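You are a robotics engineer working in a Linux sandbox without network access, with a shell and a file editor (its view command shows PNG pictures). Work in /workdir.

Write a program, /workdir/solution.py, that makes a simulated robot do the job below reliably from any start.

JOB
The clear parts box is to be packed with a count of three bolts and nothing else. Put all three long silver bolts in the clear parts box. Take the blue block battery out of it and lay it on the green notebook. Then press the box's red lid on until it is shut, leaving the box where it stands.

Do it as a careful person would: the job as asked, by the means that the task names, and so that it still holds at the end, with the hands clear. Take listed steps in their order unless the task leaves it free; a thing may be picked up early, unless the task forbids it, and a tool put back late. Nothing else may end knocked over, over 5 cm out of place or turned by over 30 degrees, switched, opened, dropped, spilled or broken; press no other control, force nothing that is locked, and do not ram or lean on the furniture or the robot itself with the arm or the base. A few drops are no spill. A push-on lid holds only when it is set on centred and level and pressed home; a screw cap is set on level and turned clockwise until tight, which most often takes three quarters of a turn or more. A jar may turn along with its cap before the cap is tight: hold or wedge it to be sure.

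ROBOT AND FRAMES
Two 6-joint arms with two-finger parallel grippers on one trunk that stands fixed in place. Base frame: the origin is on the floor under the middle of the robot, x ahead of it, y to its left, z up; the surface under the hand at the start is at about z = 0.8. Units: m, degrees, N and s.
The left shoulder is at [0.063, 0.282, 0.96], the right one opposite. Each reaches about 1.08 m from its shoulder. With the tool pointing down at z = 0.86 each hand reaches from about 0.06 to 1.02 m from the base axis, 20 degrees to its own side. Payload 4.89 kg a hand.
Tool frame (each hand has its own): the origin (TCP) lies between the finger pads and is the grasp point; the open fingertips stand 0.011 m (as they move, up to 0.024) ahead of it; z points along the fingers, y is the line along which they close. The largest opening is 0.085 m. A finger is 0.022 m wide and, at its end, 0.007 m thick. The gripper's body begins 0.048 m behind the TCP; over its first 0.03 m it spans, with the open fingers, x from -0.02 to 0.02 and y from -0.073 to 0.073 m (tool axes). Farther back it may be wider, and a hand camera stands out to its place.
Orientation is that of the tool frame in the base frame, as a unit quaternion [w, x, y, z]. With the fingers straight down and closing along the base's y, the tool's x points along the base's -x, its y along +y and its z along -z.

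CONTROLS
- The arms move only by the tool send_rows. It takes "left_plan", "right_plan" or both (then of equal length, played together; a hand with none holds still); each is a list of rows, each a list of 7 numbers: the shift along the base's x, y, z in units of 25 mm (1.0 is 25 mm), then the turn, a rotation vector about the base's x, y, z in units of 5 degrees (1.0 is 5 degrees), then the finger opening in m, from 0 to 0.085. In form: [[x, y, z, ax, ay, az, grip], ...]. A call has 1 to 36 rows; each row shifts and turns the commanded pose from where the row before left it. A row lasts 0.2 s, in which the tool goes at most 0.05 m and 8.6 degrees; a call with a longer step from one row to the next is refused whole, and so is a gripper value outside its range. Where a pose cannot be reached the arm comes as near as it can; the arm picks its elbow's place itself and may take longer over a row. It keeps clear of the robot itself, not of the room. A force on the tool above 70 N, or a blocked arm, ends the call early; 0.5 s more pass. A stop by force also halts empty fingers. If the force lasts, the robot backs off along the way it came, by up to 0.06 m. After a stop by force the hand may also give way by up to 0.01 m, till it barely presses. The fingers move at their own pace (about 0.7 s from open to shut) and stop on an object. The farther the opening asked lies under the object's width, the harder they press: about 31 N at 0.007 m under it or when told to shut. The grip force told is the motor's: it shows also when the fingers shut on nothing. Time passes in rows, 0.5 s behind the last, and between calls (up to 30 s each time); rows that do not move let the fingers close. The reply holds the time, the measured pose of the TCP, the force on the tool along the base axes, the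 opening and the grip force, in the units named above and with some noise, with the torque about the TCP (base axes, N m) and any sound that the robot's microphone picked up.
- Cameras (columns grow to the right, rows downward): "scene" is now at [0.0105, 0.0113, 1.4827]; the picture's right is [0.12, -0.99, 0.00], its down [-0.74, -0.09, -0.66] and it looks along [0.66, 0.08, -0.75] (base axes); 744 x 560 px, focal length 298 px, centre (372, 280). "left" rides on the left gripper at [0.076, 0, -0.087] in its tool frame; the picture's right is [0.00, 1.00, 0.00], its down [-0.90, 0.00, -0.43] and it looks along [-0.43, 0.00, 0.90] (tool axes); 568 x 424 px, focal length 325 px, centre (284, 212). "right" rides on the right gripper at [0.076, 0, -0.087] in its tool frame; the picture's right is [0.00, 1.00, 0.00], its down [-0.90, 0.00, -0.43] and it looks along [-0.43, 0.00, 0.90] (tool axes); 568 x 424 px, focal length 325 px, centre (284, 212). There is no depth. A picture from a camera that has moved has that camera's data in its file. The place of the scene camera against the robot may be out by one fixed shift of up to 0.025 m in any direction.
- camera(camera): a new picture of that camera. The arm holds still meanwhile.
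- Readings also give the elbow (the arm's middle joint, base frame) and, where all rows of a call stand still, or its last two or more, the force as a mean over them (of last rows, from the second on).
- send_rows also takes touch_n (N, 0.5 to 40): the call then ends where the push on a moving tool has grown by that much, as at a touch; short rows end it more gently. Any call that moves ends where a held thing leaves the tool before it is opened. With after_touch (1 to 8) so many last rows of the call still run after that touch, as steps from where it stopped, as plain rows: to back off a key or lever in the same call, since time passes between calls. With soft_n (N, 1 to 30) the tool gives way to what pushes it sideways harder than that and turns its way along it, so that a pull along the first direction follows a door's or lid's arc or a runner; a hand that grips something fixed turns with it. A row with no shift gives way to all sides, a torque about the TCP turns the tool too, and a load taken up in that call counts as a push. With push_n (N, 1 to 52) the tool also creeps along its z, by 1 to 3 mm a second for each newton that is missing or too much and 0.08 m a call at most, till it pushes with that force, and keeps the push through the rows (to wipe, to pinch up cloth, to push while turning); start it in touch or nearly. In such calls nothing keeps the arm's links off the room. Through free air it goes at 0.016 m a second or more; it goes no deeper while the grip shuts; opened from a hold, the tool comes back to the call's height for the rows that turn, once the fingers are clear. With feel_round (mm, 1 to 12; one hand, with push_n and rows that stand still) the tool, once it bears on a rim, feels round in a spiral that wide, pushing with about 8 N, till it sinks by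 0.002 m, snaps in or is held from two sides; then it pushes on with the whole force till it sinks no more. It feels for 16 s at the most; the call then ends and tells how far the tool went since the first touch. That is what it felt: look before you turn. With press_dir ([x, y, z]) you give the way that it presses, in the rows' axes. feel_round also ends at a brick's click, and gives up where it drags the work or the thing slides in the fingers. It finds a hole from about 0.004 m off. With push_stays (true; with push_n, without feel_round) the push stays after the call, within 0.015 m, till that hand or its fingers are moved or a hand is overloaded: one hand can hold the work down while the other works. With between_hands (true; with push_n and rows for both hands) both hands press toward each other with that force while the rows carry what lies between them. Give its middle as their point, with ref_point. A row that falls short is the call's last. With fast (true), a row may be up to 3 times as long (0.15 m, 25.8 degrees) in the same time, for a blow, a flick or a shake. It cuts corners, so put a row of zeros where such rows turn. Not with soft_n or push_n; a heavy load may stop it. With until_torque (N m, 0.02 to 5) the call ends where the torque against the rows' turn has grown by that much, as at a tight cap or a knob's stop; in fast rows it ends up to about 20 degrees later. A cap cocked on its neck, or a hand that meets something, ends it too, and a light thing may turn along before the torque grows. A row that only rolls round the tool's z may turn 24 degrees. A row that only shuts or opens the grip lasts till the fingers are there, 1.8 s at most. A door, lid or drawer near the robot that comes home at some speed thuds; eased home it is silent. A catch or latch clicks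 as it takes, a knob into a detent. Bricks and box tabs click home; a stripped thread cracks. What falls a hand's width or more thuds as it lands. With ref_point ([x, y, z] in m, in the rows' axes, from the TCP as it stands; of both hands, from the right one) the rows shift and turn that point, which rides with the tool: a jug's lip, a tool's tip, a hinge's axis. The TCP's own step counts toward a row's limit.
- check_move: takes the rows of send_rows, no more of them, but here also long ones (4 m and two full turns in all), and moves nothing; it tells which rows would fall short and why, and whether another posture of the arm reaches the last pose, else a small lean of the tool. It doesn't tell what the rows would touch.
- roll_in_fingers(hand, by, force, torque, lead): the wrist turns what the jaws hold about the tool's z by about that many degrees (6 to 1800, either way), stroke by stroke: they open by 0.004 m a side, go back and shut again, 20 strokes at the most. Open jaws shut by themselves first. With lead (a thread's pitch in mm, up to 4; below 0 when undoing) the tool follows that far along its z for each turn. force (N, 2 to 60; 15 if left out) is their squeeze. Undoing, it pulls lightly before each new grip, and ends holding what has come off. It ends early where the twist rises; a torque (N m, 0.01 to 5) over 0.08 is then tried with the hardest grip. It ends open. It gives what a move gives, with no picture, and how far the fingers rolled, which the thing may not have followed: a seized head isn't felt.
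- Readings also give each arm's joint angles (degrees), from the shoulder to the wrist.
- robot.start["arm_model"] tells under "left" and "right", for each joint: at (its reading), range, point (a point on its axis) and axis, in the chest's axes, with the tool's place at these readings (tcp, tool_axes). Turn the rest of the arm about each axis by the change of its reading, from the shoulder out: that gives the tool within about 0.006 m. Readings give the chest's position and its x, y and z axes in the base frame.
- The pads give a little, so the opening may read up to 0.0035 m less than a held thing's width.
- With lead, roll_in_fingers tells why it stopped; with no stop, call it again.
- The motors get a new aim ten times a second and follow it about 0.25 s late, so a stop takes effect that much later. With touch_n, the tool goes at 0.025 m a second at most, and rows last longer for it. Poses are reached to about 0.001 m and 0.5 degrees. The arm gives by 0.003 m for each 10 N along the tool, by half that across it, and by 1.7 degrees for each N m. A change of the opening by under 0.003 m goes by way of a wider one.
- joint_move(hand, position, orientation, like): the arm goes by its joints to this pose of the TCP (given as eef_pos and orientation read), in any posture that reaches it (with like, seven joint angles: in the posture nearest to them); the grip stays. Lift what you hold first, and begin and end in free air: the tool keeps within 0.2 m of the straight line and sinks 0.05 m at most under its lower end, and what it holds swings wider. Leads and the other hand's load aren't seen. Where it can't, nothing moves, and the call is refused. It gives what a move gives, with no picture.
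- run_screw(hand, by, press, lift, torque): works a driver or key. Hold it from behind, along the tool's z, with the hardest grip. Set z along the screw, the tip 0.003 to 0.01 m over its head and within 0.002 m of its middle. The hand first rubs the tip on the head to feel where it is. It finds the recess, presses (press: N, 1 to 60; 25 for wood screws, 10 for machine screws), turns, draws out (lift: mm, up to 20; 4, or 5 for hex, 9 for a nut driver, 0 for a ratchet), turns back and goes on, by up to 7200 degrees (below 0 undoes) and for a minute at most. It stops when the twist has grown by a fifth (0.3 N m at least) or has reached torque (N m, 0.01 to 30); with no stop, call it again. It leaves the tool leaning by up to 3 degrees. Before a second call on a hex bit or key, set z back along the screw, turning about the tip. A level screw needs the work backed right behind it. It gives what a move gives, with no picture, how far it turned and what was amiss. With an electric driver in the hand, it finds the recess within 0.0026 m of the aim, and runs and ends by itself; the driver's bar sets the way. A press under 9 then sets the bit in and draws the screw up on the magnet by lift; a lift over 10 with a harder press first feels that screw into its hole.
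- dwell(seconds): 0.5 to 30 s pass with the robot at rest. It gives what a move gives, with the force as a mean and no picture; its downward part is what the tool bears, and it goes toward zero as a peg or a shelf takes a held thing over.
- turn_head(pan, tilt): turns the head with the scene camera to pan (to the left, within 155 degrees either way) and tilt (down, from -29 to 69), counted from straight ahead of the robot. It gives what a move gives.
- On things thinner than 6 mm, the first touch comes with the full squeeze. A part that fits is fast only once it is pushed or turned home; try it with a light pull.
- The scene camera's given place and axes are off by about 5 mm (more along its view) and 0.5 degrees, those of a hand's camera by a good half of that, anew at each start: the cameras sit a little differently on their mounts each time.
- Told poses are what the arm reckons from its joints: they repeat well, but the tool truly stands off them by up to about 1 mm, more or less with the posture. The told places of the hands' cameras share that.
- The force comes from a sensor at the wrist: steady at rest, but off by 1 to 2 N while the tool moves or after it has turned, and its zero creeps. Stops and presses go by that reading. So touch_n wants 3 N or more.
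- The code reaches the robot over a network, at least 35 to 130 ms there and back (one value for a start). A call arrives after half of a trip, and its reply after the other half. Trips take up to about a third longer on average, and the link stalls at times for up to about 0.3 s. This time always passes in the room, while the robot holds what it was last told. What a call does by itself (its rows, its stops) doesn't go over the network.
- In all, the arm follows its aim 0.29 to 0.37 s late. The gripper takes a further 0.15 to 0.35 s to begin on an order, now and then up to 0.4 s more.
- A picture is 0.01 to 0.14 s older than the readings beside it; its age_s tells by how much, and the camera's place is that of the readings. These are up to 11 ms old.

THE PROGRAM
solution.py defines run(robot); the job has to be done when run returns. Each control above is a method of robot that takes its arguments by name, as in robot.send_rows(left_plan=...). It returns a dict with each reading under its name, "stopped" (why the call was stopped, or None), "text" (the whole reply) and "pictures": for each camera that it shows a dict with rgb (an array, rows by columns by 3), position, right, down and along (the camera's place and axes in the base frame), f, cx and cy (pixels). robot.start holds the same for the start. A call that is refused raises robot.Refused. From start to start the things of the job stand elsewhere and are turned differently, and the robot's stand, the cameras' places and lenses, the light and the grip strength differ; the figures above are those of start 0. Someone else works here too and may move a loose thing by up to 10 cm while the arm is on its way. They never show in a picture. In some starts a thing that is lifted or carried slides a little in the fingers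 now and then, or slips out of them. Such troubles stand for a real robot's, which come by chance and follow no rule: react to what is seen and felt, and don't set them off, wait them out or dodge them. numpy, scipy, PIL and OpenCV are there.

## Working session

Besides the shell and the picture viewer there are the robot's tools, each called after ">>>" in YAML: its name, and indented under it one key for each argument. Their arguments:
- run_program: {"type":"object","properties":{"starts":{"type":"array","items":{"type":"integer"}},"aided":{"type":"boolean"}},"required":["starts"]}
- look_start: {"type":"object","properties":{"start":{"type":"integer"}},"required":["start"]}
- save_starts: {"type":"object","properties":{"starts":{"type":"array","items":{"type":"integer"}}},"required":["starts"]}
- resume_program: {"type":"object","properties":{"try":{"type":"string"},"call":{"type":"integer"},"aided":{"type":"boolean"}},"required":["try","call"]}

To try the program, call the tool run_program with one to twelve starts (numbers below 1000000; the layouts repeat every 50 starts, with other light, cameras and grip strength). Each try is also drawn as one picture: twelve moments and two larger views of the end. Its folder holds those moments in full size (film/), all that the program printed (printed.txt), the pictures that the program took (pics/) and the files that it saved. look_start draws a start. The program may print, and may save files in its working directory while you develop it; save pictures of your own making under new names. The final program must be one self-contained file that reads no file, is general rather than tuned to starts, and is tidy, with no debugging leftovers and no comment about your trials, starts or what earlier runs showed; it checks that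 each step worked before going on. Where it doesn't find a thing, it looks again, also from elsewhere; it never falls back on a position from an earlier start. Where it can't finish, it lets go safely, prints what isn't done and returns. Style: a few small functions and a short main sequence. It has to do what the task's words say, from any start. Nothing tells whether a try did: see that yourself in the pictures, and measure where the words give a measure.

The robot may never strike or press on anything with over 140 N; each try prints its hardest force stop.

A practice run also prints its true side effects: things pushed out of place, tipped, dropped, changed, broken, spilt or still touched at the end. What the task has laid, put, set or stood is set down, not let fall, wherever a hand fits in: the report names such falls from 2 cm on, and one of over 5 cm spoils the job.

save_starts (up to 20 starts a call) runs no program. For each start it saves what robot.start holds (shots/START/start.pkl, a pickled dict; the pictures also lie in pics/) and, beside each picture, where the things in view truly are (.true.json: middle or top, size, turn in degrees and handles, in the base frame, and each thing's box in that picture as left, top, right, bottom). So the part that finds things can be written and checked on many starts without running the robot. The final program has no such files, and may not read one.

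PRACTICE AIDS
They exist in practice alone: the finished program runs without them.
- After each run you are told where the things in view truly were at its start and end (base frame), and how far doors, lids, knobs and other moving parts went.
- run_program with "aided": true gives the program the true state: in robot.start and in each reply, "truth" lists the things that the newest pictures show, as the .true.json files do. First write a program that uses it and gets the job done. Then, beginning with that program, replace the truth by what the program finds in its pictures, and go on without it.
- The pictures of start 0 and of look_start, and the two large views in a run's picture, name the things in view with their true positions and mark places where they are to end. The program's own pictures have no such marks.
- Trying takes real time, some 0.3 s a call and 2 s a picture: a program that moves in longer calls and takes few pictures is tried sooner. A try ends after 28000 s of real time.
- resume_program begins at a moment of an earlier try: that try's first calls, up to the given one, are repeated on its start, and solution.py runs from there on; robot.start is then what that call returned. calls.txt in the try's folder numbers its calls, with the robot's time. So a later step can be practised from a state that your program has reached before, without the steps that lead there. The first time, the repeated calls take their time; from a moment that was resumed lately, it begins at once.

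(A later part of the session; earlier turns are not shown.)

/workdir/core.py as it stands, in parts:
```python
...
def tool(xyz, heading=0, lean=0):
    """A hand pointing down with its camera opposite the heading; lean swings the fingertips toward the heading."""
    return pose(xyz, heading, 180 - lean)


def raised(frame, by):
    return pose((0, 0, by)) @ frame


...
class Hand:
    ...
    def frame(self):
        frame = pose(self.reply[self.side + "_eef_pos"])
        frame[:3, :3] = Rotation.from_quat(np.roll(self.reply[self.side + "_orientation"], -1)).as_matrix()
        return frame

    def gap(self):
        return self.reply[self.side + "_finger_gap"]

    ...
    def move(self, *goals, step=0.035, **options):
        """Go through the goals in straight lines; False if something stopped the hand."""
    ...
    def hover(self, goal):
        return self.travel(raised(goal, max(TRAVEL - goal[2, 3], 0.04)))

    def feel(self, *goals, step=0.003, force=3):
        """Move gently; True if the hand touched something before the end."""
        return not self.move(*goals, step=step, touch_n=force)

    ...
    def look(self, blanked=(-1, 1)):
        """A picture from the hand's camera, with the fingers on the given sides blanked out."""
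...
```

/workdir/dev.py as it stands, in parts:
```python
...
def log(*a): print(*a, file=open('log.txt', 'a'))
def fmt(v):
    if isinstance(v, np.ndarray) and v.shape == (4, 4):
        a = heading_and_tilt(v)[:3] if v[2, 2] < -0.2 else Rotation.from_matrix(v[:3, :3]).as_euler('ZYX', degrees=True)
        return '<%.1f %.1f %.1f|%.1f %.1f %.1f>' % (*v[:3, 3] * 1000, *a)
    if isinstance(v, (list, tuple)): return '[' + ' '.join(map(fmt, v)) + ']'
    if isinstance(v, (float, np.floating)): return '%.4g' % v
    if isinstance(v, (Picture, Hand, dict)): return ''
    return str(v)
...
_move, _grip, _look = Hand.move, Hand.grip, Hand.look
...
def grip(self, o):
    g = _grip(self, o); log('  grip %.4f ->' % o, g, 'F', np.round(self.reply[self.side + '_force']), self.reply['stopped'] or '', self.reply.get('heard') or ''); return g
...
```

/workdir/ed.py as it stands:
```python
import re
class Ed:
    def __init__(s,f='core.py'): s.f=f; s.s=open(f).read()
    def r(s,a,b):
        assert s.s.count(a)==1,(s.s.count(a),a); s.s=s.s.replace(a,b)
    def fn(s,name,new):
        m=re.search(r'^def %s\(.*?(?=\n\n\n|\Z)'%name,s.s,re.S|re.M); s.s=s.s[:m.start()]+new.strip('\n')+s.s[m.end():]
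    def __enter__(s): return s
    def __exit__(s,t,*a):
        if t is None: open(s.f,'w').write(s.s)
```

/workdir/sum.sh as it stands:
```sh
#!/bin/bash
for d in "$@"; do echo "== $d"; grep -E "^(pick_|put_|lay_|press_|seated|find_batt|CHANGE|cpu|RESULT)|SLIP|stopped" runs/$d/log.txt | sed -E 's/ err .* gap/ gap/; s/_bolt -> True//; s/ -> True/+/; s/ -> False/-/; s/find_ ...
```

>>> run_program:
  starts: [57,62,151,152,154,155,156,158,159,160,161,163]
  aided: true

```text
start 57: the program crashed; ended at 160 s after 133 calls; force stops 0; side effects: block battery is still touched; picture: runs/050_start57/film.png
truly, at the start (base frame, m): long bolt middle [0.672, 0.035, 0.817], turned 141.0 degrees; clear parts box middle [0.905, 0.156, 0.83], turned -135.0 degrees; long bolt middle [0.749, -0.028, 0.817], turned 141.0 degrees; long bolt middle [0.722, 0.098, 0.817], turned 141.0 degrees; block battery middle [0.88, 0.131, 0.828], turned -135.0 degrees; notebook middle [0.737, 0.034, 0.806], turned -129.0 degrees; lid middle [0.619, -0.18, 0.818], turned -135.0 degrees; hand brush middle [0.498, -0.133, 0.818], turned -132.0 degrees; pliers middle [0.674, -0.291, 0.808], turned -143.0 degrees; cross screwdriver middle [0.824, -0.145, 0.815], turned -131.0 degrees; black fan lead middle [0.836, -0.333, 0.802]; insulating tape middle [0.679, -0.467, 0.809], turned -135.0 degrees
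truly, at the end (base frame, m): long bolt middle [0.915, 0.166, 0.807], turned 138.0 degrees; clear parts box middle [0.905, 0.156, 0.83], turned -135.0 degrees; long bolt middle [0.909, 0.155, 0.806], turned 142.0 degrees; long bolt middle [0.919, 0.17, 0.807], turned 130.0 degrees; block battery middle [0.735, 0.032, 0.837], turned -80.0 degrees; notebook middle [0.737, 0.034, 0.806], turned -129.0 degrees; cross screwdriver middle [0.824, -0.145, 0.815], turned -131.0 degrees; spare servo middle [0.962, -0.049, 0.821], turned -150.0 degrees; lid middle [0.619, -0.18, 0.818], turned -135.0 degrees; spare servo middle [1.039, -0.049, 0.821], turned -110.0 degrees; pliers middle [0.674, -0.291, 0.808], turned -143.0 degrees; burnt out servo middle [1.015, -0.131, 0.82], turned -127.0 degrees; hand brush middle [0.498, -0.133, 0.818], turned -132.0 degrees; black banana plug middle [0.952, -0.223, 0.804], turned -135.0 degrees; black fan lead middle [0.836, -0.333, 0.802]; top tool cabinet drawer middle [0.635, -0.14, 0.537], slid to 0.0 (shut 0.0, open 0.315)
truly, parts that move: fan rotor turns from 0 (shut) to 360 (open) degrees: 0 at the start, 0 to 0 on the way, 0 at the end; top tool cabinet drawer slides from 0 (shut) to 315 (open) mm: 0 at the start, 0 to 0 on the way, 0 at the end
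The fingers missed the bolt.
Traceback (most recent call last):
  File "solution.py", line 826, in run
    try: globals().get('experiment', _run)(Spy(robot))
         ~~~~~~~~~~~~~~~~~~~~~~~~~~~~~~~~~^^^^^^^^^^^^
  File "solution.py", line 773, in run
    step(hand, things)
    ~~~~^^^^^^^^^^^^^^
  File "solution.py", line 672, in move_battery
    hand.let_go()
    ~~~~~~~~~~~^^
  File "solution.py", line 384, in let_go
    self.grip(*easing, gap + 0.008)
    ~~~~~~~~~^^^^^^^^^^^^^^^^^^^^^^
TypeError: grip() takes 2 positional arguments but 4 were given

start 62: the program crashed; ended at 247 s after 194 calls; force stops 0; side effects: block battery is still touched; picture: runs/050_start62/film.png
truly, at the start (base frame, m): long bolt middle [0.749, -0.08, 0.817], turned -141.0 degrees; clear parts box middle [0.94, 0.12, 0.83], turned -135.0 degrees; long bolt middle [0.826, -0.016, 0.817], turned -141.0 degrees; long bolt middle [0.698, -0.018, 0.817], turned -141.0 degrees; block battery middle [0.916, 0.095, 0.828], turned -135.0 degrees; notebook middle [0.763, -0.016, 0.806], turned -50.0 degrees; hand brush middle [0.533, -0.169, 0.818], turned -132.0 degrees; lid middle [0.654, -0.216, 0.818], turned -135.0 degrees; pliers middle [0.709, -0.327, 0.808], turned -143.0 degrees
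truly, at the end (base frame, m): long bolt middle [0.929, 0.116, 0.806], turned -72.0 degrees; clear parts box middle [0.94, 0.12, 0.83], turned -135.0 degrees; long bolt middle [0.935, 0.117, 0.808], turned -69.0 degrees; long bolt middle [0.963, 0.151, 0.807], turned -19.0 degrees; block battery middle [0.764, -0.018, 0.84], turned -80.0 degrees; notebook middle [0.763, -0.016, 0.806], turned -50.0 degrees; cross screwdriver middle [0.859, -0.18, 0.815], turned -131.0 degrees; lid middle [0.654, -0.216, 0.818], turned -135.0 degrees; spare servo middle [0.997, -0.085, 0.821], turned -150.0 degrees; pliers middle [0.709, -0.327, 0.808], turned -143.0 degrees; hand brush middle [0.533, -0.169, 0.818], turned -132.0 degrees; spare servo middle [1.075, -0.085, 0.821], turned -110.0 degrees; burnt out servo middle [1.05, -0.166, 0.82], turned -127.0 degrees; black fan lead middle [0.872, -0.369, 0.802]; top tool cabinet drawer middle [0.67, -0.175, 0.537], slid to 0.0 (shut 0.0, open 0.315); red fan lead middle [1.004, -0.348, 0.802]
truly, parts that move: fan rotor turns from 0 (shut) to 360 (open) degrees: 0 at the start, 0 to 0 on the way, 0 at the end; top tool cabinet drawer slides from 0 (shut) to 315 (open) mm: 0 at the start, 0 to 0 on the way, 0 at the end
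The bolt slipped out of the fingers.
The fingers missed the bolt.
The bolt slipped out of the fingers.
The bolt slipped out of the fingers.
Traceback (most recent call last):
  File "solution.py", line 826, in run
    try: globals().get('experiment', _run)(Spy(robot))
         ~~~~~~~~~~~~~~~~~~~~~~~~~~~~~~~~~^^^^^^^^^^^^
  File "solution.py", line 773, in run
    step(hand, things)
    ~~~~^^^^^^^^^^^^^^
  File "solution.py", line 672, in move_battery
    hand.let_go()
    ~~~~~~~~~~~^^
  File "solution.py", line 384, in let_go
    self.grip(*easing, gap + 0.008)
    ~~~~~~~~~^^^^^^^^^^^^^^^^^^^^^^
TypeError: grip() takes 2 positional arguments but 4 were given

start 151: the program crashed; ended at 150 s after 113 calls; force stops 0; side effects: block battery is still touched; picture: runs/050_start151/film.png
truly, at the start (base frame, m): long bolt middle [0.725, 0.105, 0.817], turned 40.0 degrees; clear parts box middle [0.905, 0.156, 0.83], turned -135.0 degrees; long bolt middle [0.648, 0.042, 0.817], turned 40.0 degrees; block battery middle [0.88, 0.131, 0.828], turned -135.0 degrees; notebook middle [0.711, 0.042, 0.806], turned 130.0 degrees; hand brush middle [0.498, -0.133, 0.818], turned -132.0 degrees; lid middle [0.619, -0.18, 0.818], turned -135.0 degrees; pliers middle [0.673, -0.291, 0.808], turned -143.0 degrees; insulating tape middle [0.679, -0.467, 0.809], turned -135.0 degrees; cross screwdriver middle [0.824, -0.145, 0.815], turned -131.0 degrees; black fan lead middle [0.836, -0.333, 0.802]
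truly, at the end (base frame, m): long bolt middle [0.915, 0.166, 0.807], turned 137.0 degrees; clear parts box middle [0.905, 0.156, 0.83], turned -135.0 degrees; long bolt middle [0.916, 0.172, 0.81], turned 172.0 degrees; long bolt middle [0.914, 0.158, 0.807], turned 145.0 degrees; block battery middle [0.708, 0.044, 0.837], turned -80.0 degrees; notebook middle [0.711, 0.042, 0.806], turned 130.0 degrees; cross screwdriver middle [0.824, -0.145, 0.815], turned -131.0 degrees; lid middle [0.619, -0.18, 0.818], turned -135.0 degrees; spare servo middle [0.962, -0.049, 0.821], turned -150.0 degrees; hand brush middle [0.498, -0.133, 0.818], turned -132.0 degrees; pliers middle [0.673, -0.291, 0.808], turned -143.0 degrees; spare servo middle [1.039, -0.049, 0.821], turned -110.0 degrees; burnt out servo middle [1.015, -0.131, 0.82], turned -127.0 degrees; top tool cabinet drawer middle [0.635, -0.14, 0.537], slid to 0.0 (shut 0.0, open 0.315); black fan lead middle [0.836, -0.333, 0.802]; insulating tape middle [0.679, -0.467, 0.809], turned -135.0 degrees
truly, parts that move: fan rotor turns from 0 (shut) to 360 (open) degrees: 0 at the start, 0 to 0 on the way, 0 at the end; top tool cabinet drawer slides from 0 (shut) to 315 (open) mm: 0 at the start, 0 to 0 on the way, 0 at the end
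Traceback (most recent call last):
  File "solution.py", line 826, in run
    try: globals().get('experiment', _run)(Spy(robot))
         ~~~~~~~~~~~~~~~~~~~~~~~~~~~~~~~~~^^^^^^^^^^^^
  File "solution.py", line 773, in run
    step(hand, things)
    ~~~~^^^^^^^^^^^^^^
  File "solution.py", line 672, in move_battery
    hand.let_go()
    ~~~~~~~~~~~^^
  File "solution.py", line 384, in let_go
    self.grip(*easing, gap + 0.008)
    ~~~~~~~~~^^^^^^^^^^^^^^^^^^^^^^
TypeError: grip() takes 2 positional arguments but 4 were given

start 152: the program crashed; ended at 155 s after 124 calls; force stops 0; side effects: block battery is still touched; picture: runs/050_start152/film.png
truly, at the start (base frame, m): long bolt middle [0.688, 0.025, 0.817], turned 134.0 degrees; clear parts box middle [0.976, 0.156, 0.83], turned -135.0 degrees; long bolt middle [0.757, -0.047, 0.817], turned 134.0 degrees; long bolt middle [0.746, 0.081, 0.817], turned 134.0 degrees; block battery middle [0.951, 0.131, 0.828], turned -135.0 degrees; notebook middle [0.752, 0.016, 0.806], turned -136.0 degrees; hand brush middle [0.568, -0.133, 0.818], turned -132.0 degrees; lid middle [0.689, -0.18, 0.818], turned -135.0 degrees; pliers middle [0.744, -0.291, 0.808], turned -143.0 degrees
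truly, at the end (base frame, m): long bolt middle [0.974, 0.151, 0.806], turned 131.0 degrees; clear parts box middle [0.976, 0.156, 0.83], turned -135.0 degrees; long bolt middle [0.989, 0.167, 0.807], turned 126.0 degrees; long bolt middle [0.98, 0.161, 0.807], turned 119.0 degrees; block battery middle [0.749, 0.013, 0.839], turned 10.0 degrees; notebook middle [0.752, 0.016, 0.806], turned -136.0 degrees; lid middle [0.689, -0.18, 0.818], turned -135.0 degrees; cross screwdriver middle [0.895, -0.145, 0.815], turned -131.0 degrees; hand brush middle [0.568, -0.133, 0.818], turned -132.0 degrees; spare servo middle [1.032, -0.049, 0.821], turned -150.0 degrees; pliers middle [0.744, -0.291, 0.808], turned -143.0 degrees; top tool cabinet drawer middle [0.705, -0.14, 0.537], slid to 0.0 (shut 0.0, open 0.315); burnt out servo middle [1.085, -0.131, 0.82], turned -127.0 degrees; spare servo middle [1.11, -0.049, 0.821], turned -110.0 degrees; black fan lead middle [0.907, -0.333, 0.802]; red fan lead middle [1.04, -0.313, 0.802]
truly, parts that move: fan rotor turns from 0 (shut) to 360 (open) degrees: 0 at the start, 0 to 0 on the way, 0 at the end; top tool cabinet drawer slides from 0 (shut) to 315 (open) mm: 0 at the start, 0 to 0 on the way, 0 at the end; upper arm link turns from 15 (shut) to 165 (open) degrees: 42.8 at the start, 42.8 to 42.8 on the way, 42.8 at the end
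Traceback (most recent call last):
  File "solution.py", line 826, in run
    try: globals().get('experiment', _run)(Spy(robot))
         ~~~~~~~~~~~~~~~~~~~~~~~~~~~~~~~~~^^^^^^^^^^^^
  File "solution.py", line 773, in run
    step(hand, things)
    ~~~~^^^^^^^^^^^^^^
  File "solution.py", line 672, in move_battery
    hand.let_go()
    ~~~~~~~~~~~^^
  File "solution.py", line 384, in let_go
    self.grip(*easing, gap + 0.008)
    ~~~~~~~~~^^^^^^^^^^^^^^^^^^^^^^
TypeError: grip() takes 2 positional arguments but 4 were given

start 154: the program crashed; ended at 156 s after 120 calls; force stops 0; side effects: block battery is still touched; picture: runs/050_start154/film.png
truly, at the start (base frame, m): long bolt middle [0.753, -0.072, 0.817], turned -129.0 degrees; clear parts box middle [0.94, 0.12, 0.83], turned -135.0 degrees; long bolt middle [0.815, 0.006, 0.817], turned -129.0 degrees; long bolt middle [0.69, -0.022, 0.817], turned -129.0 degrees; block battery middle [0.916, 0.096, 0.828], turned -135.0 degrees; notebook middle [0.754, -0.007, 0.806], turned -39.0 degrees; lid middle [0.654, -0.216, 0.818], turned -135.0 degrees; hand brush middle [0.533, -0.169, 0.818], turned -132.0 degrees; pliers middle [0.709, -0.327, 0.808], turned -143.0 degrees; cross screwdriver middle [0.859, -0.18, 0.815], turned -131.0 degrees; insulating tape middle [0.714, -0.502, 0.809], turned -135.0 degrees; black fan lead middle [0.872, -0.369, 0.802]
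truly, at the end (base frame, m): long bolt middle [0.936, 0.121, 0.807], turned -63.0 degrees; clear parts box middle [0.94, 0.12, 0.83], turned -135.0 degrees; long bolt middle [0.953, 0.139, 0.807], turned -47.0 degrees; long bolt middle [0.951, 0.132, 0.808], turned -44.0 degrees; block battery middle [0.756, -0.009, 0.839], turned -80.0 degrees; notebook middle [0.754, -0.007, 0.806], turned -39.0 degrees; cross screwdriver middle [0.859, -0.18, 0.815], turned -131.0 degrees; lid middle [0.654, -0.216, 0.818], turned -135.0 degrees; spare servo middle [0.997, -0.085, 0.821], turned -150.0 degrees; pliers middle [0.709, -0.327, 0.808], turned -143.0 degrees; hand brush middle [0.533, -0.169, 0.818], turned -132.0 degrees; spare servo middle [1.075, -0.085, 0.821], turned -110.0 degrees; burnt out servo middle [1.05, -0.166, 0.82], turned -127.0 degrees; top tool cabinet drawer middle [0.67, -0.175, 0.537], slid to 0.0 (shut 0.0, open 0.315); black fan lead middle [0.872, -0.369, 0.802]; red fan lead middle [1.004, -0.348, 0.802]
truly, parts that move: top tool cabinet drawer slides from 0 (shut) to 315 (open) mm: 0 at the start, 0 to 0 on the way, 0 at the end
Traceback (most recent call last):
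  File "solution.py", line 826, in run
    try: globals().get('experiment', _run)(Spy(robot))
         ~~~~~~~~~~~~~~~~~~~~~~~~~~~~~~~~~^^^^^^^^^^^^
  File "solution.py", line 773, in run
    step(hand, things)
    ~~~~^^^^^^^^^^^^^^
  File "solution.py", line 672, in move_battery
    hand.let_go()
    ~~~~~~~~~~~^^
  File "solution.py", line 384, in let_go
    self.grip(*easing, gap + 0.008)
    ~~~~~~~~~^^^^^^^^^^^^^^^^^^^^^^
TypeError: grip() takes 2 positional arguments but 4 were given

start 155: the program crashed; ended at 191 s after 152 calls; force stops 1, the hardest at 70 N; side effects: block battery is still touched; picture: runs/050_start155/film.png
truly, at the start (base frame, m): long bolt middle [0.587, -0.001, 0.817], turned 143.0 degrees; clear parts box middle [0.87, 0.12, 0.83], turned -135.0 degrees; long bolt middle [0.667, -0.061, 0.817], turned 143.0 degrees; long bolt middle [0.635, 0.063, 0.817], turned 143.0 degrees; block battery middle [0.845, 0.096, 0.828], turned -135.0 degrees; notebook middle [0.652, 0.0, 0.806], turned -127.0 degrees; lid middle [0.583, -0.216, 0.818], turned -135.0 degrees; pliers middle [0.638, -0.327, 0.808], turned -143.0 degrees; cross screwdriver middle [0.788, -0.18, 0.815], turned -131.0 degrees; black fan lead middle [0.801, -0.369, 0.802]; hand brush middle [0.462, -0.169, 0.818], turned -132.0 degrees; insulating tape middle [0.644, -0.502, 0.809], turned -135.0 degrees; black banana plug middle [0.916, -0.259, 0.804], turned -135.0 degrees; fan rotor middle [0.912, -0.459, 0.848], turned to 0.0 degrees (shut 0.0, open 360.0); red fan lead middle [0.934, -0.348, 0.802]; test fan middle [0.912, -0.459, 0.844], turned -135.0 degrees
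truly, at the end (base frame, m): long bolt middle [0.883, 0.137, 0.807], turned 139.0 degrees; clear parts box middle [0.87, 0.12, 0.83], turned -135.0 degrees; long bolt middle [0.881, 0.13, 0.807], turned 142.0 degrees; long bolt middle [0.872, 0.134, 0.81], turned 135.0 degrees; block battery middle [0.65, -0.002, 0.837], turned -80.0 degrees; notebook middle [0.652, 0.0, 0.806], turned -127.0 degrees; lid middle [0.583, -0.216, 0.818], turned -135.0 degrees; cross screwdriver middle [0.788, -0.18, 0.815], turned -131.0 degrees; hand brush middle [0.462, -0.169, 0.818], turned -132.0 degrees; spare servo middle [0.926, -0.085, 0.821], turned -150.0 degrees; pliers middle [0.638, -0.327, 0.808], turned -143.0 degrees; spare servo middle [1.004, -0.085, 0.821], turned -110.0 degrees; burnt out servo middle [0.979, -0.166, 0.82], turned -127.0 degrees; top tool cabinet drawer middle [0.599, -0.175, 0.537], slid to 0.0 (shut 0.0, open 0.315); black banana plug middle [0.916, -0.259, 0.804], turned -135.0 degrees; black fan lead middle [0.801, -0.369, 0.802]
truly, parts that move: fan rotor turns from 0 (shut) to 360 (open) degrees: 0 at the start, 0 to 0 on the way, 0 at the end; top tool cabinet drawer slides from 0 (shut) to 315 (open) mm: 0 at the start, 0 to 0 on the way, 0 at the end
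The bolt slipped out of the fingers.
The bolt slipped out of the fingers.
Traceback (most recent call last):
  File "solution.py", line 826, in run
    try: globals().get('experiment', _run)(Spy(robot))
         ~~~~~~~~~~~~~~~~~~~~~~~~~~~~~~~~~^^^^^^^^^^^^
  File "solution.py", line 773, in run
    step(hand, things)
    ~~~~^^^^^^^^^^^^^^
  File "solution.py", line 672, in move_battery
    hand.let_go()
    ~~~~~~~~~~~^^
  File "solution.py", line 384, in let_go
    self.grip(*easing, gap + 0.008)
    ~~~~~~~~~^^^^^^^^^^^^^^^^^^^^^^
TypeError: grip() takes 2 positional arguments but 4 were given

start 156: the program crashed; ended at 181 s after 130 calls; force stops 0; side effects: block battery is still touched; picture: runs/050_start156/film.png
truly, at the start (base frame, m): long bolt middle [0.792, 0.047, 0.817], turned -25.0 degrees; clear parts box middle [0.905, 0.156, 0.83], turned -135.0 degrees; long bolt middle [0.701, 0.089, 0.817], turned -25.0 degrees; long bolt middle [0.758, -0.025, 0.817], turned -25.0 degrees; block battery middle [0.88, 0.131, 0.828], turned -135.0 degrees; notebook middle [0.728, 0.033, 0.806], turned 65.0 degrees; lid middle [0.619, -0.18, 0.818], turned -135.0 degrees; hand brush middle [0.498, -0.133, 0.818], turned -132.0 degrees; pliers middle [0.673, -0.291, 0.808], turned -143.0 degrees
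truly, at the end (base frame, m): long bolt middle [0.915, 0.163, 0.807], turned 130.0 degrees; clear parts box middle [0.906, 0.156, 0.83], turned -135.0 degrees; long bolt middle [0.913, 0.156, 0.807], turned 135.0 degrees; long bolt middle [0.922, 0.17, 0.807], turned 135.0 degrees; block battery middle [0.729, 0.035, 0.837], turned -80.0 degrees; notebook middle [0.728, 0.033, 0.806], turned 65.0 degrees; cross screwdriver middle [0.824, -0.145, 0.815], turned -131.0 degrees; lid middle [0.619, -0.18, 0.818], turned -135.0 degrees; spare servo middle [0.962, -0.049, 0.821], turned -150.0 degrees; pliers middle [0.673, -0.291, 0.808], turned -143.0 degrees; spare servo middle [1.039, -0.049, 0.821], turned -110.0 degrees; hand brush middle [0.498, -0.133, 0.818], turned -132.0 degrees; burnt out servo middle [1.015, -0.131, 0.82], turned -127.0 degrees; black banana plug middle [0.952, -0.223, 0.804], turned -135.0 degrees; top tool cabinet drawer middle [0.635, -0.14, 0.537], slid to 0.0 (shut 0.0, open 0.315); black fan lead middle [0.836, -0.333, 0.802]
truly, parts that move: top tool cabinet drawer slides from 0 (shut) to 315 (open) mm: 0 at the start, 0 to 0 on the way, 0 at the end
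The fingers missed the bolt.
Traceback (most recent call last):
  File "solution.py", line 826, in run
    try: globals().get('experiment', _run)(Spy(robot))
         ~~~~~~~~~~~~~~~~~~~~~~~~~~~~~~~~~^^^^^^^^^^^^
  File "solution.py", line 773, in run
    step(hand, things)
    ~~~~^^^^^^^^^^^^^^
  File "solution.py", line 672, in move_battery
    hand.let_go()
    ~~~~~~~~~~~^^
  File "solution.py", line 384, in let_go
    self.grip(*easing, gap + 0.008)
    ~~~~~~~~~^^^^^^^^^^^^^^^^^^^^^^
TypeError: grip() takes 2 positional arguments but 4 were given

start 158: the program crashed; ended at 140 s after 120 calls; force stops 0; side effects: block battery is still touched; picture: runs/050_start158/film.png
truly, at the start (base frame, m): clear parts box middle [0.87, 0.191, 0.83], turned -135.0 degrees; long bolt middle [0.658, 0.153, 0.817], turned -41.0 degrees; long bolt middle [0.68, 0.027, 0.817], turned -41.0 degrees; block battery middle [0.845, 0.166, 0.828], turned -135.0 degrees; notebook middle [0.668, 0.091, 0.806], turned 49.0 degrees; hand brush middle [0.462, -0.098, 0.818], turned -132.0 degrees; lid middle [0.583, -0.145, 0.818], turned -135.0 degrees; pliers middle [0.638, -0.256, 0.808], turned -143.0 degrees
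truly, at the end (base frame, m): long bolt middle [0.878, 0.199, 0.807], turned -48.0 degrees; clear parts box middle [0.87, 0.191, 0.83], turned -135.0 degrees; long bolt middle [0.859, 0.195, 0.807], turned -68.0 degrees; long bolt middle [0.876, 0.2, 0.811], turned -31.0 degrees; block battery middle [0.669, 0.094, 0.837], turned -80.0 degrees; notebook middle [0.668, 0.091, 0.806], turned 49.0 degrees; cross screwdriver middle [0.788, -0.11, 0.815], turned -131.0 degrees; lid middle [0.583, -0.145, 0.818], turned -135.0 degrees; spare servo middle [0.926, -0.014, 0.821], turned -150.0 degrees; hand brush middle [0.462, -0.098, 0.818], turned -132.0 degrees; pliers middle [0.638, -0.256, 0.808], turned -143.0 degrees; spare servo middle [1.004, -0.014, 0.821], turned -110.0 degrees; burnt out servo middle [0.979, -0.095, 0.82], turned -127.0 degrees; top tool cabinet drawer middle [0.599, -0.104, 0.537], slid to 0.0 (shut 0.0, open 0.315); black fan lead middle [0.801, -0.298, 0.802]; insulating tape middle [0.643, -0.431, 0.809], turned -135.0 degrees
truly, parts that move: fan rotor turns from 0 (shut) to 360 (open) degrees: 0 at the start, 0 to 0 on the way, 0 at the end; top tool cabinet drawer slides from 0 (shut) to 315 (open) mm: 0 at the start, 0 to 0 on the way, 0 at the end
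Traceback (most recent call last):
  File "solution.py", line 826, in run
    try: globals().get('experiment', _run)(Spy(robot))
         ~~~~~~~~~~~~~~~~~~~~~~~~~~~~~~~~~^^^^^^^^^^^^
  File "solution.py", line 773, in run
    step(hand, things)
    ~~~~^^^^^^^^^^^^^^
  File "solution.py", line 672, in move_battery
    hand.let_go()
    ~~~~~~~~~~~^^
  File "solution.py", line 384, in let_go
    self.grip(*easing, gap + 0.008)
    ~~~~~~~~~^^^^^^^^^^^^^^^^^^^^^^
TypeError: grip() takes 2 positional arguments but 4 were given

start 159: the program crashed; ended at 153 s after 116 calls; force stops 0; side effects: block battery is still touched; picture: runs/050_start159/film.png
truly, at the start (base frame, m): long bolt middle [0.653, -0.047, 0.817], turned -147.0 degrees; clear parts box middle [0.87, 0.12, 0.83], turned -135.0 degrees; long bolt middle [0.736, 0.008, 0.817], turned -147.0 degrees; long bolt middle [0.609, 0.02, 0.817], turned -147.0 degrees; block battery middle [0.845, 0.095, 0.828], turned -135.0 degrees; notebook middle [0.674, 0.015, 0.806], turned -57.0 degrees; pliers middle [0.638, -0.327, 0.808], turned -143.0 degrees; lid middle [0.583, -0.216, 0.818], turned -135.0 degrees; black fan lead middle [0.801, -0.369, 0.802]; insulating tape middle [0.643, -0.502, 0.809], turned -135.0 degrees; cross screwdriver middle [0.788, -0.18, 0.815], turned -131.0 degrees; hand brush middle [0.462, -0.169, 0.818], turned -132.0 degrees; fan rotor middle [0.912, -0.46, 0.848], turned to 0.0 degrees (shut 0.0, open 360.0); black banana plug middle [0.916, -0.259, 0.804], turned -135.0 degrees; test fan middle [0.912, -0.46, 0.844], turned -135.0 degrees; red fan lead middle [0.933, -0.348, 0.802]
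truly, at the end (base frame, m): long bolt middle [0.877, 0.127, 0.81], turned -41.0 degrees; clear parts box middle [0.87, 0.12, 0.83], turned -135.0 degrees; long bolt middle [0.877, 0.131, 0.807], turned -48.0 degrees; long bolt middle [0.869, 0.122, 0.806], turned -63.0 degrees; block battery middle [0.676, 0.013, 0.837], turned -80.0 degrees; notebook middle [0.674, 0.014, 0.806], turned -57.0 degrees; cross screwdriver middle [0.788, -0.18, 0.815], turned -131.0 degrees; lid middle [0.583, -0.216, 0.818], turned -135.0 degrees; spare servo middle [0.926, -0.085, 0.821], turned -150.0 degrees; hand brush middle [0.462, -0.169, 0.818], turned -132.0 degrees; pliers middle [0.638, -0.327, 0.808], turned -143.0 degrees; spare servo middle [1.004, -0.085, 0.821], turned -110.0 degrees; burnt out servo middle [0.979, -0.166, 0.82], turned -127.0 degrees; top tool cabinet drawer middle [0.599, -0.175, 0.537], slid to 0.0 (shut 0.0, open 0.315); black fan lead middle [0.801, -0.369, 0.802]; insulating tape middle [0.643, -0.502, 0.809], turned -135.0 degrees
truly, parts that move: fan rotor turns from 0 (shut) to 360 (open) degrees: 0 at the start, 0 to 0 on the way, 0 at the end; top tool cabinet drawer slides from 0 (shut) to 315 (open) mm: 0 at the start, 0 to 0 on the way, 0 at the end
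Traceback (most recent call last):
  File "solution.py", line 826, in run
    try: globals().get('experiment', _run)(Spy(robot))
         ~~~~~~~~~~~~~~~~~~~~~~~~~~~~~~~~~^^^^^^^^^^^^
  File "solution.py", line 773, in run
    step(hand, things)
    ~~~~^^^^^^^^^^^^^^
  File "solution.py", line 672, in move_battery
    hand.let_go()
    ~~~~~~~~~~~^^
  File "solution.py", line 384, in let_go
    self.grip(*easing, gap + 0.008)
    ~~~~~~~~~^^^^^^^^^^^^^^^^^^^^^^
TypeError: grip() takes 2 positional arguments but 4 were given

start 160: the program crashed; ended at 173 s after 130 calls; force stops 0; side effects: block battery is still touched; picture: runs/050_start160/film.png
truly, at the start (base frame, m): long bolt middle [0.725, -0.031, 0.817], turned -138.0 degrees; clear parts box middle [0.905, 0.156, 0.83], turned -135.0 degrees; long bolt middle [0.799, 0.036, 0.817], turned -138.0 degrees; long bolt middle [0.671, 0.028, 0.817], turned -138.0 degrees; block battery middle [0.88, 0.131, 0.828], turned -135.0 degrees; notebook middle [0.736, 0.033, 0.806], turned -48.0 degrees; lid middle [0.619, -0.18, 0.818], turned -135.0 degrees; hand brush middle [0.498, -0.133, 0.818], turned -132.0 degrees; pliers middle [0.673, -0.291, 0.808], turned -143.0 degrees; cross screwdriver middle [0.824, -0.145, 0.815], turned -131.0 degrees
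truly, at the end (base frame, m): long bolt middle [0.912, 0.165, 0.807], turned -55.0 degrees; clear parts box middle [0.905, 0.156, 0.83], turned -135.0 degrees; long bolt middle [0.919, 0.171, 0.807], turned -44.0 degrees; long bolt middle [0.913, 0.165, 0.811], turned -37.0 degrees; block battery middle [0.738, 0.03, 0.837], turned -80.0 degrees; notebook middle [0.736, 0.033, 0.806], turned -48.0 degrees; cross screwdriver middle [0.824, -0.145, 0.815], turned -131.0 degrees; lid middle [0.619, -0.18, 0.818], turned -135.0 degrees; spare servo middle [1.039, -0.049, 0.821], turned -110.0 degrees; pliers middle [0.673, -0.291, 0.808], turned -143.0 degrees; burnt out servo middle [1.015, -0.131, 0.82], turned -127.0 degrees; hand brush middle [0.498, -0.133, 0.818], turned -132.0 degrees; black fan lead middle [0.836, -0.333, 0.802]; top tool cabinet drawer middle [0.635, -0.14, 0.537], slid to 0.0 (shut 0.0, open 0.315); red fan lead middle [0.969, -0.313, 0.802]; breadboard middle [1.175, -0.031, 0.804], turned -129.0 degrees
truly, parts that move: top tool cabinet drawer slides from 0 (shut) to 315 (open) mm: 0 at the start, 0 to 0 on the way, 0 at the end; upper arm link turns from 15 (shut) to 165 (open) degrees: 42.8 at the start, 42.8 to 42.8 on the way, 42.8 at the end
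The fingers missed the bolt.
Traceback (most recent call last):
  File "solution.py", line 826, in run
    try: globals().get('experiment', _run)(Spy(robot))
         ~~~~~~~~~~~~~~~~~~~~~~~~~~~~~~~~~^^^^^^^^^^^^
  File "solution.py", line 773, in run
    step(hand, things)
    ~~~~^^^^^^^^^^^^^^
  File "solution.py", line 672, in move_battery
    hand.let_go()
    ~~~~~~~~~~~^^
  File "solution.py", line 384, in let_go
    self.grip(*easing, gap + 0.008)
    ~~~~~~~~~^^^^^^^^^^^^^^^^^^^^^^
TypeError: grip() takes 2 positional arguments but 4 were given

start 161: the program crashed; ended at 144 s after 113 calls; force stops 0; side effects: block battery is still touched; picture: runs/050_start161/film.png
truly, at the start (base frame, m): long bolt middle [0.741, 0.003, 0.817], turned -34.0 degrees; clear parts box middle [0.87, 0.12, 0.83], turned -135.0 degrees; long bolt middle [0.658, 0.059, 0.817], turned -34.0 degrees; long bolt middle [0.696, -0.063, 0.817], turned -34.0 degrees; block battery middle [0.845, 0.096, 0.828], turned -135.0 degrees; notebook middle [0.676, -0.001, 0.806], turned 56.0 degrees; lid middle [0.583, -0.216, 0.818], turned -135.0 degrees; pliers middle [0.638, -0.327, 0.808], turned -143.0 degrees; hand brush middle [0.462, -0.169, 0.818], turned -132.0 degrees; cross screwdriver middle [0.788, -0.18, 0.815], turned -131.0 degrees; insulating tape middle [0.644, -0.502, 0.809], turned -135.0 degrees; black fan lead middle [0.801, -0.369, 0.802]
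truly, at the end (base frame, m): long bolt middle [0.882, 0.141, 0.807], turned -46.0 degrees; clear parts box middle [0.87, 0.12, 0.83], turned -135.0 degrees; long bolt middle [0.881, 0.132, 0.807], turned -50.0 degrees; long bolt middle [0.874, 0.128, 0.806], turned -58.0 degrees; block battery middle [0.678, 0.001, 0.837], turned -80.0 degrees; notebook middle [0.676, -0.001, 0.806], turned 56.0 degrees; cross screwdriver middle [0.788, -0.18, 0.815], turned -131.0 degrees; lid middle [0.583, -0.216, 0.818], turned -135.0 degrees; spare servo middle [0.926, -0.085, 0.821], turned -150.0 degrees; hand brush middle [0.462, -0.169, 0.818], turned -132.0 degrees; pliers middle [0.638, -0.327, 0.808], turned -143.0 degrees; spare servo middle [1.004, -0.085, 0.821], turned -110.0 degrees; burnt out servo middle [0.979, -0.166, 0.82], turned -127.0 degrees; top tool cabinet drawer middle [0.599, -0.175, 0.537], slid to 0.0 (shut 0.0, open 0.315); black fan lead middle [0.801, -0.369, 0.802]; insulating tape middle [0.644, -0.502, 0.809], turned -135.0 degrees
truly, parts that move: fan rotor turns from 0 (shut) to 360 (open) degrees: 0 at the start, 0 to 0 on the way, 0 at the end; top tool cabinet drawer slides from 0 (shut) to 315 (open) mm: 0 at the start, 0 to 0 on the way, 0 at the end
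Traceback (most recent call last):
  File "solution.py", line 826, in run
    try: globals().get('experiment', _run)(Spy(robot))
         ~~~~~~~~~~~~~~~~~~~~~~~~~~~~~~~~~^^^^^^^^^^^^
  File "solution.py", line 773, in run
    step(hand, things)
    ~~~~^^^^^^^^^^^^^^
  File "solution.py", line 672, in move_battery
    hand.let_go()
    ~~~~~~~~~~~^^
  File "solution.py", line 384, in let_go
    self.grip(*easing, gap + 0.008)
    ~~~~~~~~~^^^^^^^^^^^^^^^^^^^^^^
TypeError: grip() takes 2 positional arguments but 4 were given

start 163: the program crashed; ended at 157 s after 130 calls; force stops 0; side effects: block battery is still touched; picture: runs/050_start163/film.png
truly, at the start (base frame, m): clear parts box middle [0.87, 0.12, 0.83], turned -135.0 degrees; long bolt middle [0.708, 0.032, 0.817], turned -46.0 degrees; long bolt middle [0.72, -0.096, 0.817], turned -46.0 degrees; block battery middle [0.845, 0.095, 0.828], turned -135.0 degrees; notebook middle [0.713, -0.031, 0.806], turned 44.0 degrees; lid middle [0.583, -0.216, 0.818], turned -135.0 degrees; hand brush middle [0.462, -0.169, 0.818], turned -132.0 degrees; pliers middle [0.638, -0.327, 0.808], turned -143.0 degrees; insulating tape middle [0.643, -0.502, 0.809], turned -135.0 degrees; cross screwdriver middle [0.788, -0.18, 0.815], turned -131.0 degrees; black fan lead middle [0.801, -0.369, 0.802]
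truly, at the end (base frame, m): long bolt middle [0.867, 0.126, 0.807], turned -69.0 degrees; clear parts box middle [0.87, 0.12, 0.83], turned -135.0 degrees; long bolt middle [0.881, 0.134, 0.807], turned -55.0 degrees; long bolt middle [0.873, 0.123, 0.807], turned -65.0 degrees; block battery middle [0.717, -0.029, 0.837], turned -80.0 degrees; notebook middle [0.713, -0.031, 0.806], turned 44.0 degrees; cross screwdriver middle [0.788, -0.18, 0.815], turned -131.0 degrees; spare servo middle [0.926, -0.085, 0.821], turned -150.0 degrees; lid middle [0.583, -0.216, 0.818], turned -135.0 degrees; spare servo middle [1.004, -0.085, 0.821], turned -110.0 degrees; burnt out servo middle [0.979, -0.166, 0.82], turned -127.0 degrees; pliers middle [0.638, -0.327, 0.808], turned -143.0 degrees; hand brush middle [0.462, -0.169, 0.818], turned -132.0 degrees; black fan lead middle [0.801, -0.369, 0.802]; top tool cabinet drawer middle [0.599, -0.175, 0.537], slid to 0.0 (shut 0.0, open 0.315); red fan lead middle [0.933, -0.348, 0.802]
truly, parts that move: fan rotor turns from 0 (shut) to 360 (open) degrees: 0 at the start, 0 to 0 on the way, 0 at the end; top tool cabinet drawer slides from 0 (shut) to 315 (open) mm: 0 at the start, 0 to 0 on the way, 0 at the end
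The fingers missed the bolt.
Traceback (most recent call last):
  File "solution.py", line 826, in run
    try: globals().get('experiment', _run)(Spy(robot))
         ~~~~~~~~~~~~~~~~~~~~~~~~~~~~~~~~~^^^^^^^^^^^^
  File "solution.py", line 773, in run
    step(hand, things)
    ~~~~^^^^^^^^^^^^^^
  File "solution.py", line 672, in move_battery
    hand.let_go()
    ~~~~~~~~~~~^^
  File "solution.py", line 384, in let_go
    self.grip(*easing, gap + 0.008)
    ~~~~~~~~~^^^^^^^^^^^^^^^^^^^^^^
TypeError: grip() takes 2 positional arguments but 4 were given
```

```bash
cd /workdir && python - <<'EOF'
from ed import Ed
with Ed('dev.py') as e:
    e.r("def grip(self, o):\n    g = _grip(self, o); log('  grip %.4f ->' % o,", "def grip(self, *o):\n    g = _grip(self, *o); log('  grip %.4f ->' % o[-1],")
EOF
./sum.sh 050_start{62,155,156,160,163,57}; grep -B12 -A12 "stopped" runs/050_start155/log.txt | cut -c1-190
```

```text
== 050_start62
standing;  t54 move <749.2 -81.9 915.2> SLIP ;pick_bolt-;F0;pick;put;T325;pick_bolt-;F0;pick_bolt-;F0;pick;put;T100;  t186 move <826.3 -15.0 915.9> SLIP ;pick_bolt-;F0;pick;put;T205;standing;lay_battery+;cpu 17 shots 34;
== 050_start155
standing;pick;  t54 move <874.7 139.9 914.7> SLIP ;put_bolt-;F0;  grip 0.0000 -> 0.0064 F [0. 2. 3.] stopped in row 1 (left hand): the force on the tool passed its ;pick_bolt-;F0;pick;put;T349;pick;put;T278;pick;put;T163;standing;lay_battery+;cpu 15 shots 28;
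== 050_start156
standing;pick_bolt-;F0;pick;put;T295;pick;put;T259;pick;put;T347;standing;lay_battery+;cpu 13 shots 25;
== 050_start160
standing;pick_bolt-;F0;pick;put;T376;pick;put;T255;pick;put;T113;standing;lay_battery+;cpu 13 shots 25;
== 050_start163
standing;pick_bolt-;F0;pick;put;T288;pick;put;T200;pick;put;T255;standing;lay_battery+;cpu 13 shots 25;
== 050_start57
standing;pick_bolt-;F0;pick;put;T351;pick;put;T231;pick;put;T193;standing;lay_battery+;cpu 13 shots 26;
CHANGE False 0
  t61 move <632.3 46.2 1036.3|109.8 -13.9 -5.1> err [0.4 0.3 0. ] gap 0.0852 F [-1.  0. -1.]  
  look #10 view<locate
fit notebook -> [0.9375 <649.5 -1.8 800.0|52.9 0.0 0.0>]
find_bolts -> [[0.7639 <586.7 1.2 816.0|140.0 0.0 0.0>] [0.6986 <667.9 -59.7 816.0|144.0 0.0 0.0>] [0.6097 <759.6 97.1 816.0|40.0 0.0 0.0>] [0.4015 <684.2 -39.7 816.0|56.0 0.0 0.0>] [0.3362 
  t63 move <569.3 48.9 915.8|109.8 -14.6 -4.9> err [-0.  -0.1 -0.5] gap 0.0852 F [-0. -1.  0.]  
  look #11 view<confirm_bolt
find_bolts -> [[0.7892 <588.9 0.7 816.0|140.0 0.0 0.0>]]
choose_grip -> [<588.9 0.7 836.6|140.0 0.0 0.0> 0.02]
  t65 move <588.8 1.0 915.4|140.0 0.3 0.0> err [-0.1  0.3  0.4] gap 0.0204 F [0. 0. 0.]  
  t69 feel <589.0 0.1 844.9|139.9 0.1 0.1> err [ 0.1 -0.6  0.3] gap 0.0204 F [-0. -1.  1.]  
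  t71 feel <588.7 0.2 836.7|140.0 -0.1 -0.1> err [-0.2 -0.5 16.1] gap 0.0204 F [-0.  1.  1.] TOUCH 
  grip 0.0000 -> 0.0064 F [0. 2. 3.] stopped in row 1 (left hand): the force on the tool passed its limit at 70 N (the readings are from after the stop); the commanded pose is now the measur
  t74 move <589.6 0.7 842.5|140.0 -0.1 -0.1> err [ 0.7  0.  -2.1] gap 0.0 F [ 0.  0. -1.]  
  t75 move <588.4 0.7 915.8|140.0 -0.1 -0.1> err [-0.5  0.   0.8] gap 0.0 F [ 0.  0. -2.]  
pick_bolt -> False
  grip 0.0080 -> 0.008 F [ 0. -0. -2.]  
  t78 move <588.3 0.6 955.4|140.0 -0.1 -0.1> err [-0.1 -0.1 -0.3] gap 0.008 F [-0.  0. -1.]  
  t80 move <809.2 131.5 936.1|134.9 -10.3 -10.4> err [ 0.3 -0.6 -0.2] gap 0.0852 F [ 1.  0. -1.]  
      TRUE long bolt [0.591, 0.002, 0.816] 144.0 90
  look #12 view<locate
fit box -> [0.9874 <869.5 120.8 800.0|45.0 0.0 0.0>]
CHANGE False 0
  t82 move <631.7 46.7 1035.9|110.2 -14.1 -5.2> err [-0.4  0.7 -0.4] gap 0.0852 F [-1.  0. -2.]  
  look #13 view<locate
```

```bash
cd /workdir && awk '$2>64 && $2<76' runs/050_start155/calls.txt; cat > e155.py <<'EOF'
def experiment(robot):
    hand = Hand(robot, "left"); hand.opening = 0.02
    hand.look()
    hand.grip(0); log(hand.reply['text'][:700]); hand.look()
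EOF
cat core.py dev.py e155.py > solution.py; grep -l "passed its limit" runs/*/log.txt; grep -B9 -A3 "pick_bolt -> False" runs/050_start62/log.txt | sed -n 14,45p | cut -c1-150
```

```text
58 65.3 s send_rows
59 69.0 s send_rows
60 70.9 s send_rows
61 72.1 s send_rows
62 73.7 s send_rows
63 75.2 s send_rows
runs/050_start155/log.txt
--
find_bolts -> [[0.7099 <749.6 -80.9 816.0|44.0 0.0 0.0>] [0.6912 <825.5 -15.0 816.0|40.0 0.0 0.0>] [0.4294 <638.3 24.3 816.0|44.0 0.0 0.0>] [0.4012 <8
  t96 move <731.9 -32.9 916.4|110.2 -14.3 -5.2> err [-0.3  0.1  0.1] gap 0.0853 F [0. 0. 1.]  
  look #15 view<confirm_bolt
find_bolts -> [[0.7834 <750.3 -81.6 816.0|44.0 0.0 0.0>]]
choose_grip -> [<750.3 -81.6 836.6|44.0 0.0 -0.0> 0.02]
  t99 move <749.6 -82.1 914.5|43.8 -0.1 -0.0> err [-0.7 -0.5 -0.5] gap 0.0205 F [1. 1. 0.]  
  t102 feel <750.2 -82.0 845.3|43.8 -0.1 -0.0> err [-0.1 -0.4  0.7] gap 0.0205 F [0. 0. 0.]  
  t104 feel <750.1 -82.1 837.5|44.3 -0.0 0.1> err [-0.2 -0.5 16.9] gap 0.0205 F [ 0. -0.  0.] TOUCH 
  grip 0.0000 -> 0.0 F [ 0. -0. -0.]  
pick_bolt -> False
  grip 0.0080 -> 0.008 F [ 0. -0. -0.]  
  t109 move <750.0 -82.3 914.7|44.3 -0.0 0.1> err [-0.1 -0.2 -0.3] gap 0.008 F [-1. -0. -1.]  
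  t114 move <880.4 130.7 936.2|134.9 -10.6 -10.6> err [ 0.4  0.4 -0.1] gap 0.0853 F [-1. -2.  0.]  
--
  look #18 view<confirm_bolt
find_bolts -> [[0.7637 <772.0 4.5 816.0|52.0 0.0 0.0>]]
choose_grip -> [<772.0 4.5 836.6|52.0 0.0 -0.0> 0.02]
  t122 move <771.9 5.1 914.5|52.1 -0.2 0.2> err [-0.1  0.6 -0.5] gap 0.0205 F [0. 0. 0.]  
  t125 feel <771.6 4.6 844.5|52.1 -0.2 0.2> err [-0.4  0.1 -0.1] gap 0.0205 F [-1. -0.  0.]  
  t127 feel <771.9 4.7 837.6|52.1 -0.2 0.2> err [-0.1  0.2 17. ] gap 0.0205 F [-0.  0.  1.] TOUCH 
  grip 0.0000 -> 0.004 F [-0. -0.  1.]  
  t129 move <772.0 4.7 844.0|52.1 0.3 -0.3> err [-0.   0.2 -0.6] gap 0.004 F [ 0.  0. -1.]  
  t131 move <771.8 4.7 915.0|51.6 0.2 0.1> err [-0.2  0.2  0. ] gap 0.0 F [ 0.  0. -1.]  
pick_bolt -> False
  grip 0.0080 -> 0.008 F [ 0.  0. -0.]  
  t134 move <771.6 5.0 955.2|51.6 -0.4 0.1> err [-0.2  0.2  0.2] gap 0.008 F [ 1.  0. -1.]  
  t137 move <881.4 129.7 935.9|135.2 -10.5 -10.5> err [ 1.2 -0.7 -0.4] gap 0.0853 F [-0. -1.  0.]  
--
  look #25 view<confirm_bolt
find_bolts -> [[0.7376 <825.7 -15.3 816.0|40.0 0.0 0.0>]]
choose_grip -> [<825.7 -15.3 836.6|40.0 0.0 -0.0> 0.02]
```

>>> resume_program:
  try: "050_start155"
  call: 60
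  aided: true

```text
start 155: the program ran to its end; ended at 72 s after 3 calls; force stops 1, the hardest at 70 N; side effects: tub bolt is still touched; picture: runs/051_start155/film.png
truly, at the start (base frame, m): long bolt middle [0.587, -0.001, 0.817], turned 143.0 degrees; clear parts box middle [0.87, 0.12, 0.83], turned -135.0 degrees; long bolt middle [0.667, -0.061, 0.817], turned 143.0 degrees; long bolt middle [0.635, 0.063, 0.817], turned 143.0 degrees; block battery middle [0.845, 0.096, 0.828], turned -135.0 degrees; notebook middle [0.652, 0.0, 0.806], turned -127.0 degrees; lid middle [0.583, -0.216, 0.818], turned -135.0 degrees; pliers middle [0.638, -0.327, 0.808], turned -143.0 degrees; cross screwdriver middle [0.788, -0.18, 0.815], turned -131.0 degrees; black fan lead middle [0.801, -0.369, 0.802]; hand brush middle [0.462, -0.169, 0.818], turned -132.0 degrees; insulating tape middle [0.644, -0.502, 0.809], turned -135.0 degrees; black banana plug middle [0.916, -0.259, 0.804], turned -135.0 degrees; fan rotor middle [0.912, -0.459, 0.848], turned to 0.0 degrees (shut 0.0, open 360.0); red fan lead middle [0.934, -0.348, 0.802]; test fan middle [0.912, -0.459, 0.844], turned -135.0 degrees
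truly, at the end (base frame, m): long bolt middle [0.59, 0.0, 0.816], turned 145.0 degrees; clear parts box middle [0.87, 0.12, 0.83], turned -135.0 degrees; long bolt middle [0.668, -0.059, 0.816], turned 143.0 degrees; notebook middle [0.652, 0.0, 0.806], turned -127.0 degrees; lid middle [0.583, -0.216, 0.818], turned -135.0 degrees; hand brush middle [0.462, -0.169, 0.818], turned -132.0 degrees; cross screwdriver middle [0.788, -0.18, 0.815], turned -131.0 degrees; pliers middle [0.638, -0.327, 0.808], turned -143.0 degrees; spare servo middle [0.926, -0.085, 0.821], turned -150.0 degrees; top tool cabinet drawer middle [0.599, -0.175, 0.537], slid to 0.0 (shut 0.0, open 0.315); insulating tape middle [0.644, -0.502, 0.809], turned -135.0 degrees; black banana plug middle [0.916, -0.259, 0.804], turned -135.0 degrees; spare servo middle [1.004, -0.085, 0.821], turned -110.0 degrees; burnt out servo middle [0.979, -0.166, 0.82], turned -127.0 degrees; black fan lead middle [0.801, -0.369, 0.802]; second tool cabinet drawer middle [0.599, -0.175, 0.441], slid to 0.0 (shut 0.0, open 0.315)
truly, parts that move: fan rotor turns from 0 (shut) to 360 (open) degrees: 0 at the start, 0 to 0 on the way, 0 at the end; top tool cabinet drawer slides from 0 (shut) to 315 (open) mm: 0 at the start, 0 to 0 on the way, 0 at the end; second tool cabinet drawer slides from 0 (shut) to 315 (open) mm: 0 at the start, 0 to 0 on the way, 0 at the end
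```

```bash
cd /workdir && cut -c1-250 runs/051_start155/log.txt | grep -v "^right\|^chest\|elbow\|joint"; cat runs/04[34]*/log.txt runs/050*/log.txt | grep -E "grip 0.0000 -> 0.00[2-7]" | sed -E 's/.*F \[ *\S+ +\S+ +(\S+)\].*/\1/' | sort -n | uniq -c
```

```text
      TRUE long bolt [0.588, 0.001, 0.816] 143.0 30
      TRUE clear parts box [0.87, 0.12, 0.83] -135.0 0
      TRUE long bolt [0.668, -0.059, 0.816] 143.0 30
      TRUE long bolt [0.763, 0.1, 0.802] 41.0 150
      TRUE block battery [0.845, 0.096, 0.828] -135.0 0
      TRUE notebook [0.652, 0.0, 0.806] -127.0 0
      TRUE lid [0.583, -0.216, 0.818] -135.0 0
  look #0 experiment<run
  grip 0.0000 -> 0.0 F [-1.  1.  5.] stopped in row 1 (left hand): the force on the tool passed its limit at 70 N (the readings are from after the stop); the commanded pose is now the measured one 
clock: 72.1
left_eef_pos: [0.5889, -0.0007, 0.8412]
left_orientation: [0.002, 0.94, -0.342, 0.001]
left_force: [-1.1, 1.0, 5.1]
left_mean force: [-0.94, 0.51, 2.13]
left_wrist_torque: [0.02, 0.12, 0.0]
left_finger_gap: 0.0
left_gripper_force: 27.9
left j
      TRUE long bolt [0.59, 0.0, 0.816] 145.0 30
  look #1 experiment<run
cpu 0 shots 2
      4 -1.
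     18 -0.
     43 0.
     33 1.
      4 2.
      1 3.
```

```bash
cd /workdir && cat > e155.py <<'EOF'
def experiment(robot):
    hand = Hand(robot, "left"); hand.opening = 0.02
    hand.look()
    for o in (0.009, 0):
        hand.grip(o); log(fmt(hand.frame()))
    hand.look()
    grip = tool((0.5889, 0.0007, 0.8366), 140)
    for k in range(24):
        hand.grip(0.02); hand.move(raised(grip, 0.008)); hand.feel(raised(grip, -0.016), step=0.002)
        if k % 2: hand.grip(0.009)
        hand.grip(0); log('RESULT', k % 2, hand.gap(), fmt(hand.frame()), bool(hand.reply['stopped']))
    hand.grip(0.02); hand.hover(grip)
EOF
cat core.py dev.py e155.py > solution.py
```

```text
(no output)
```

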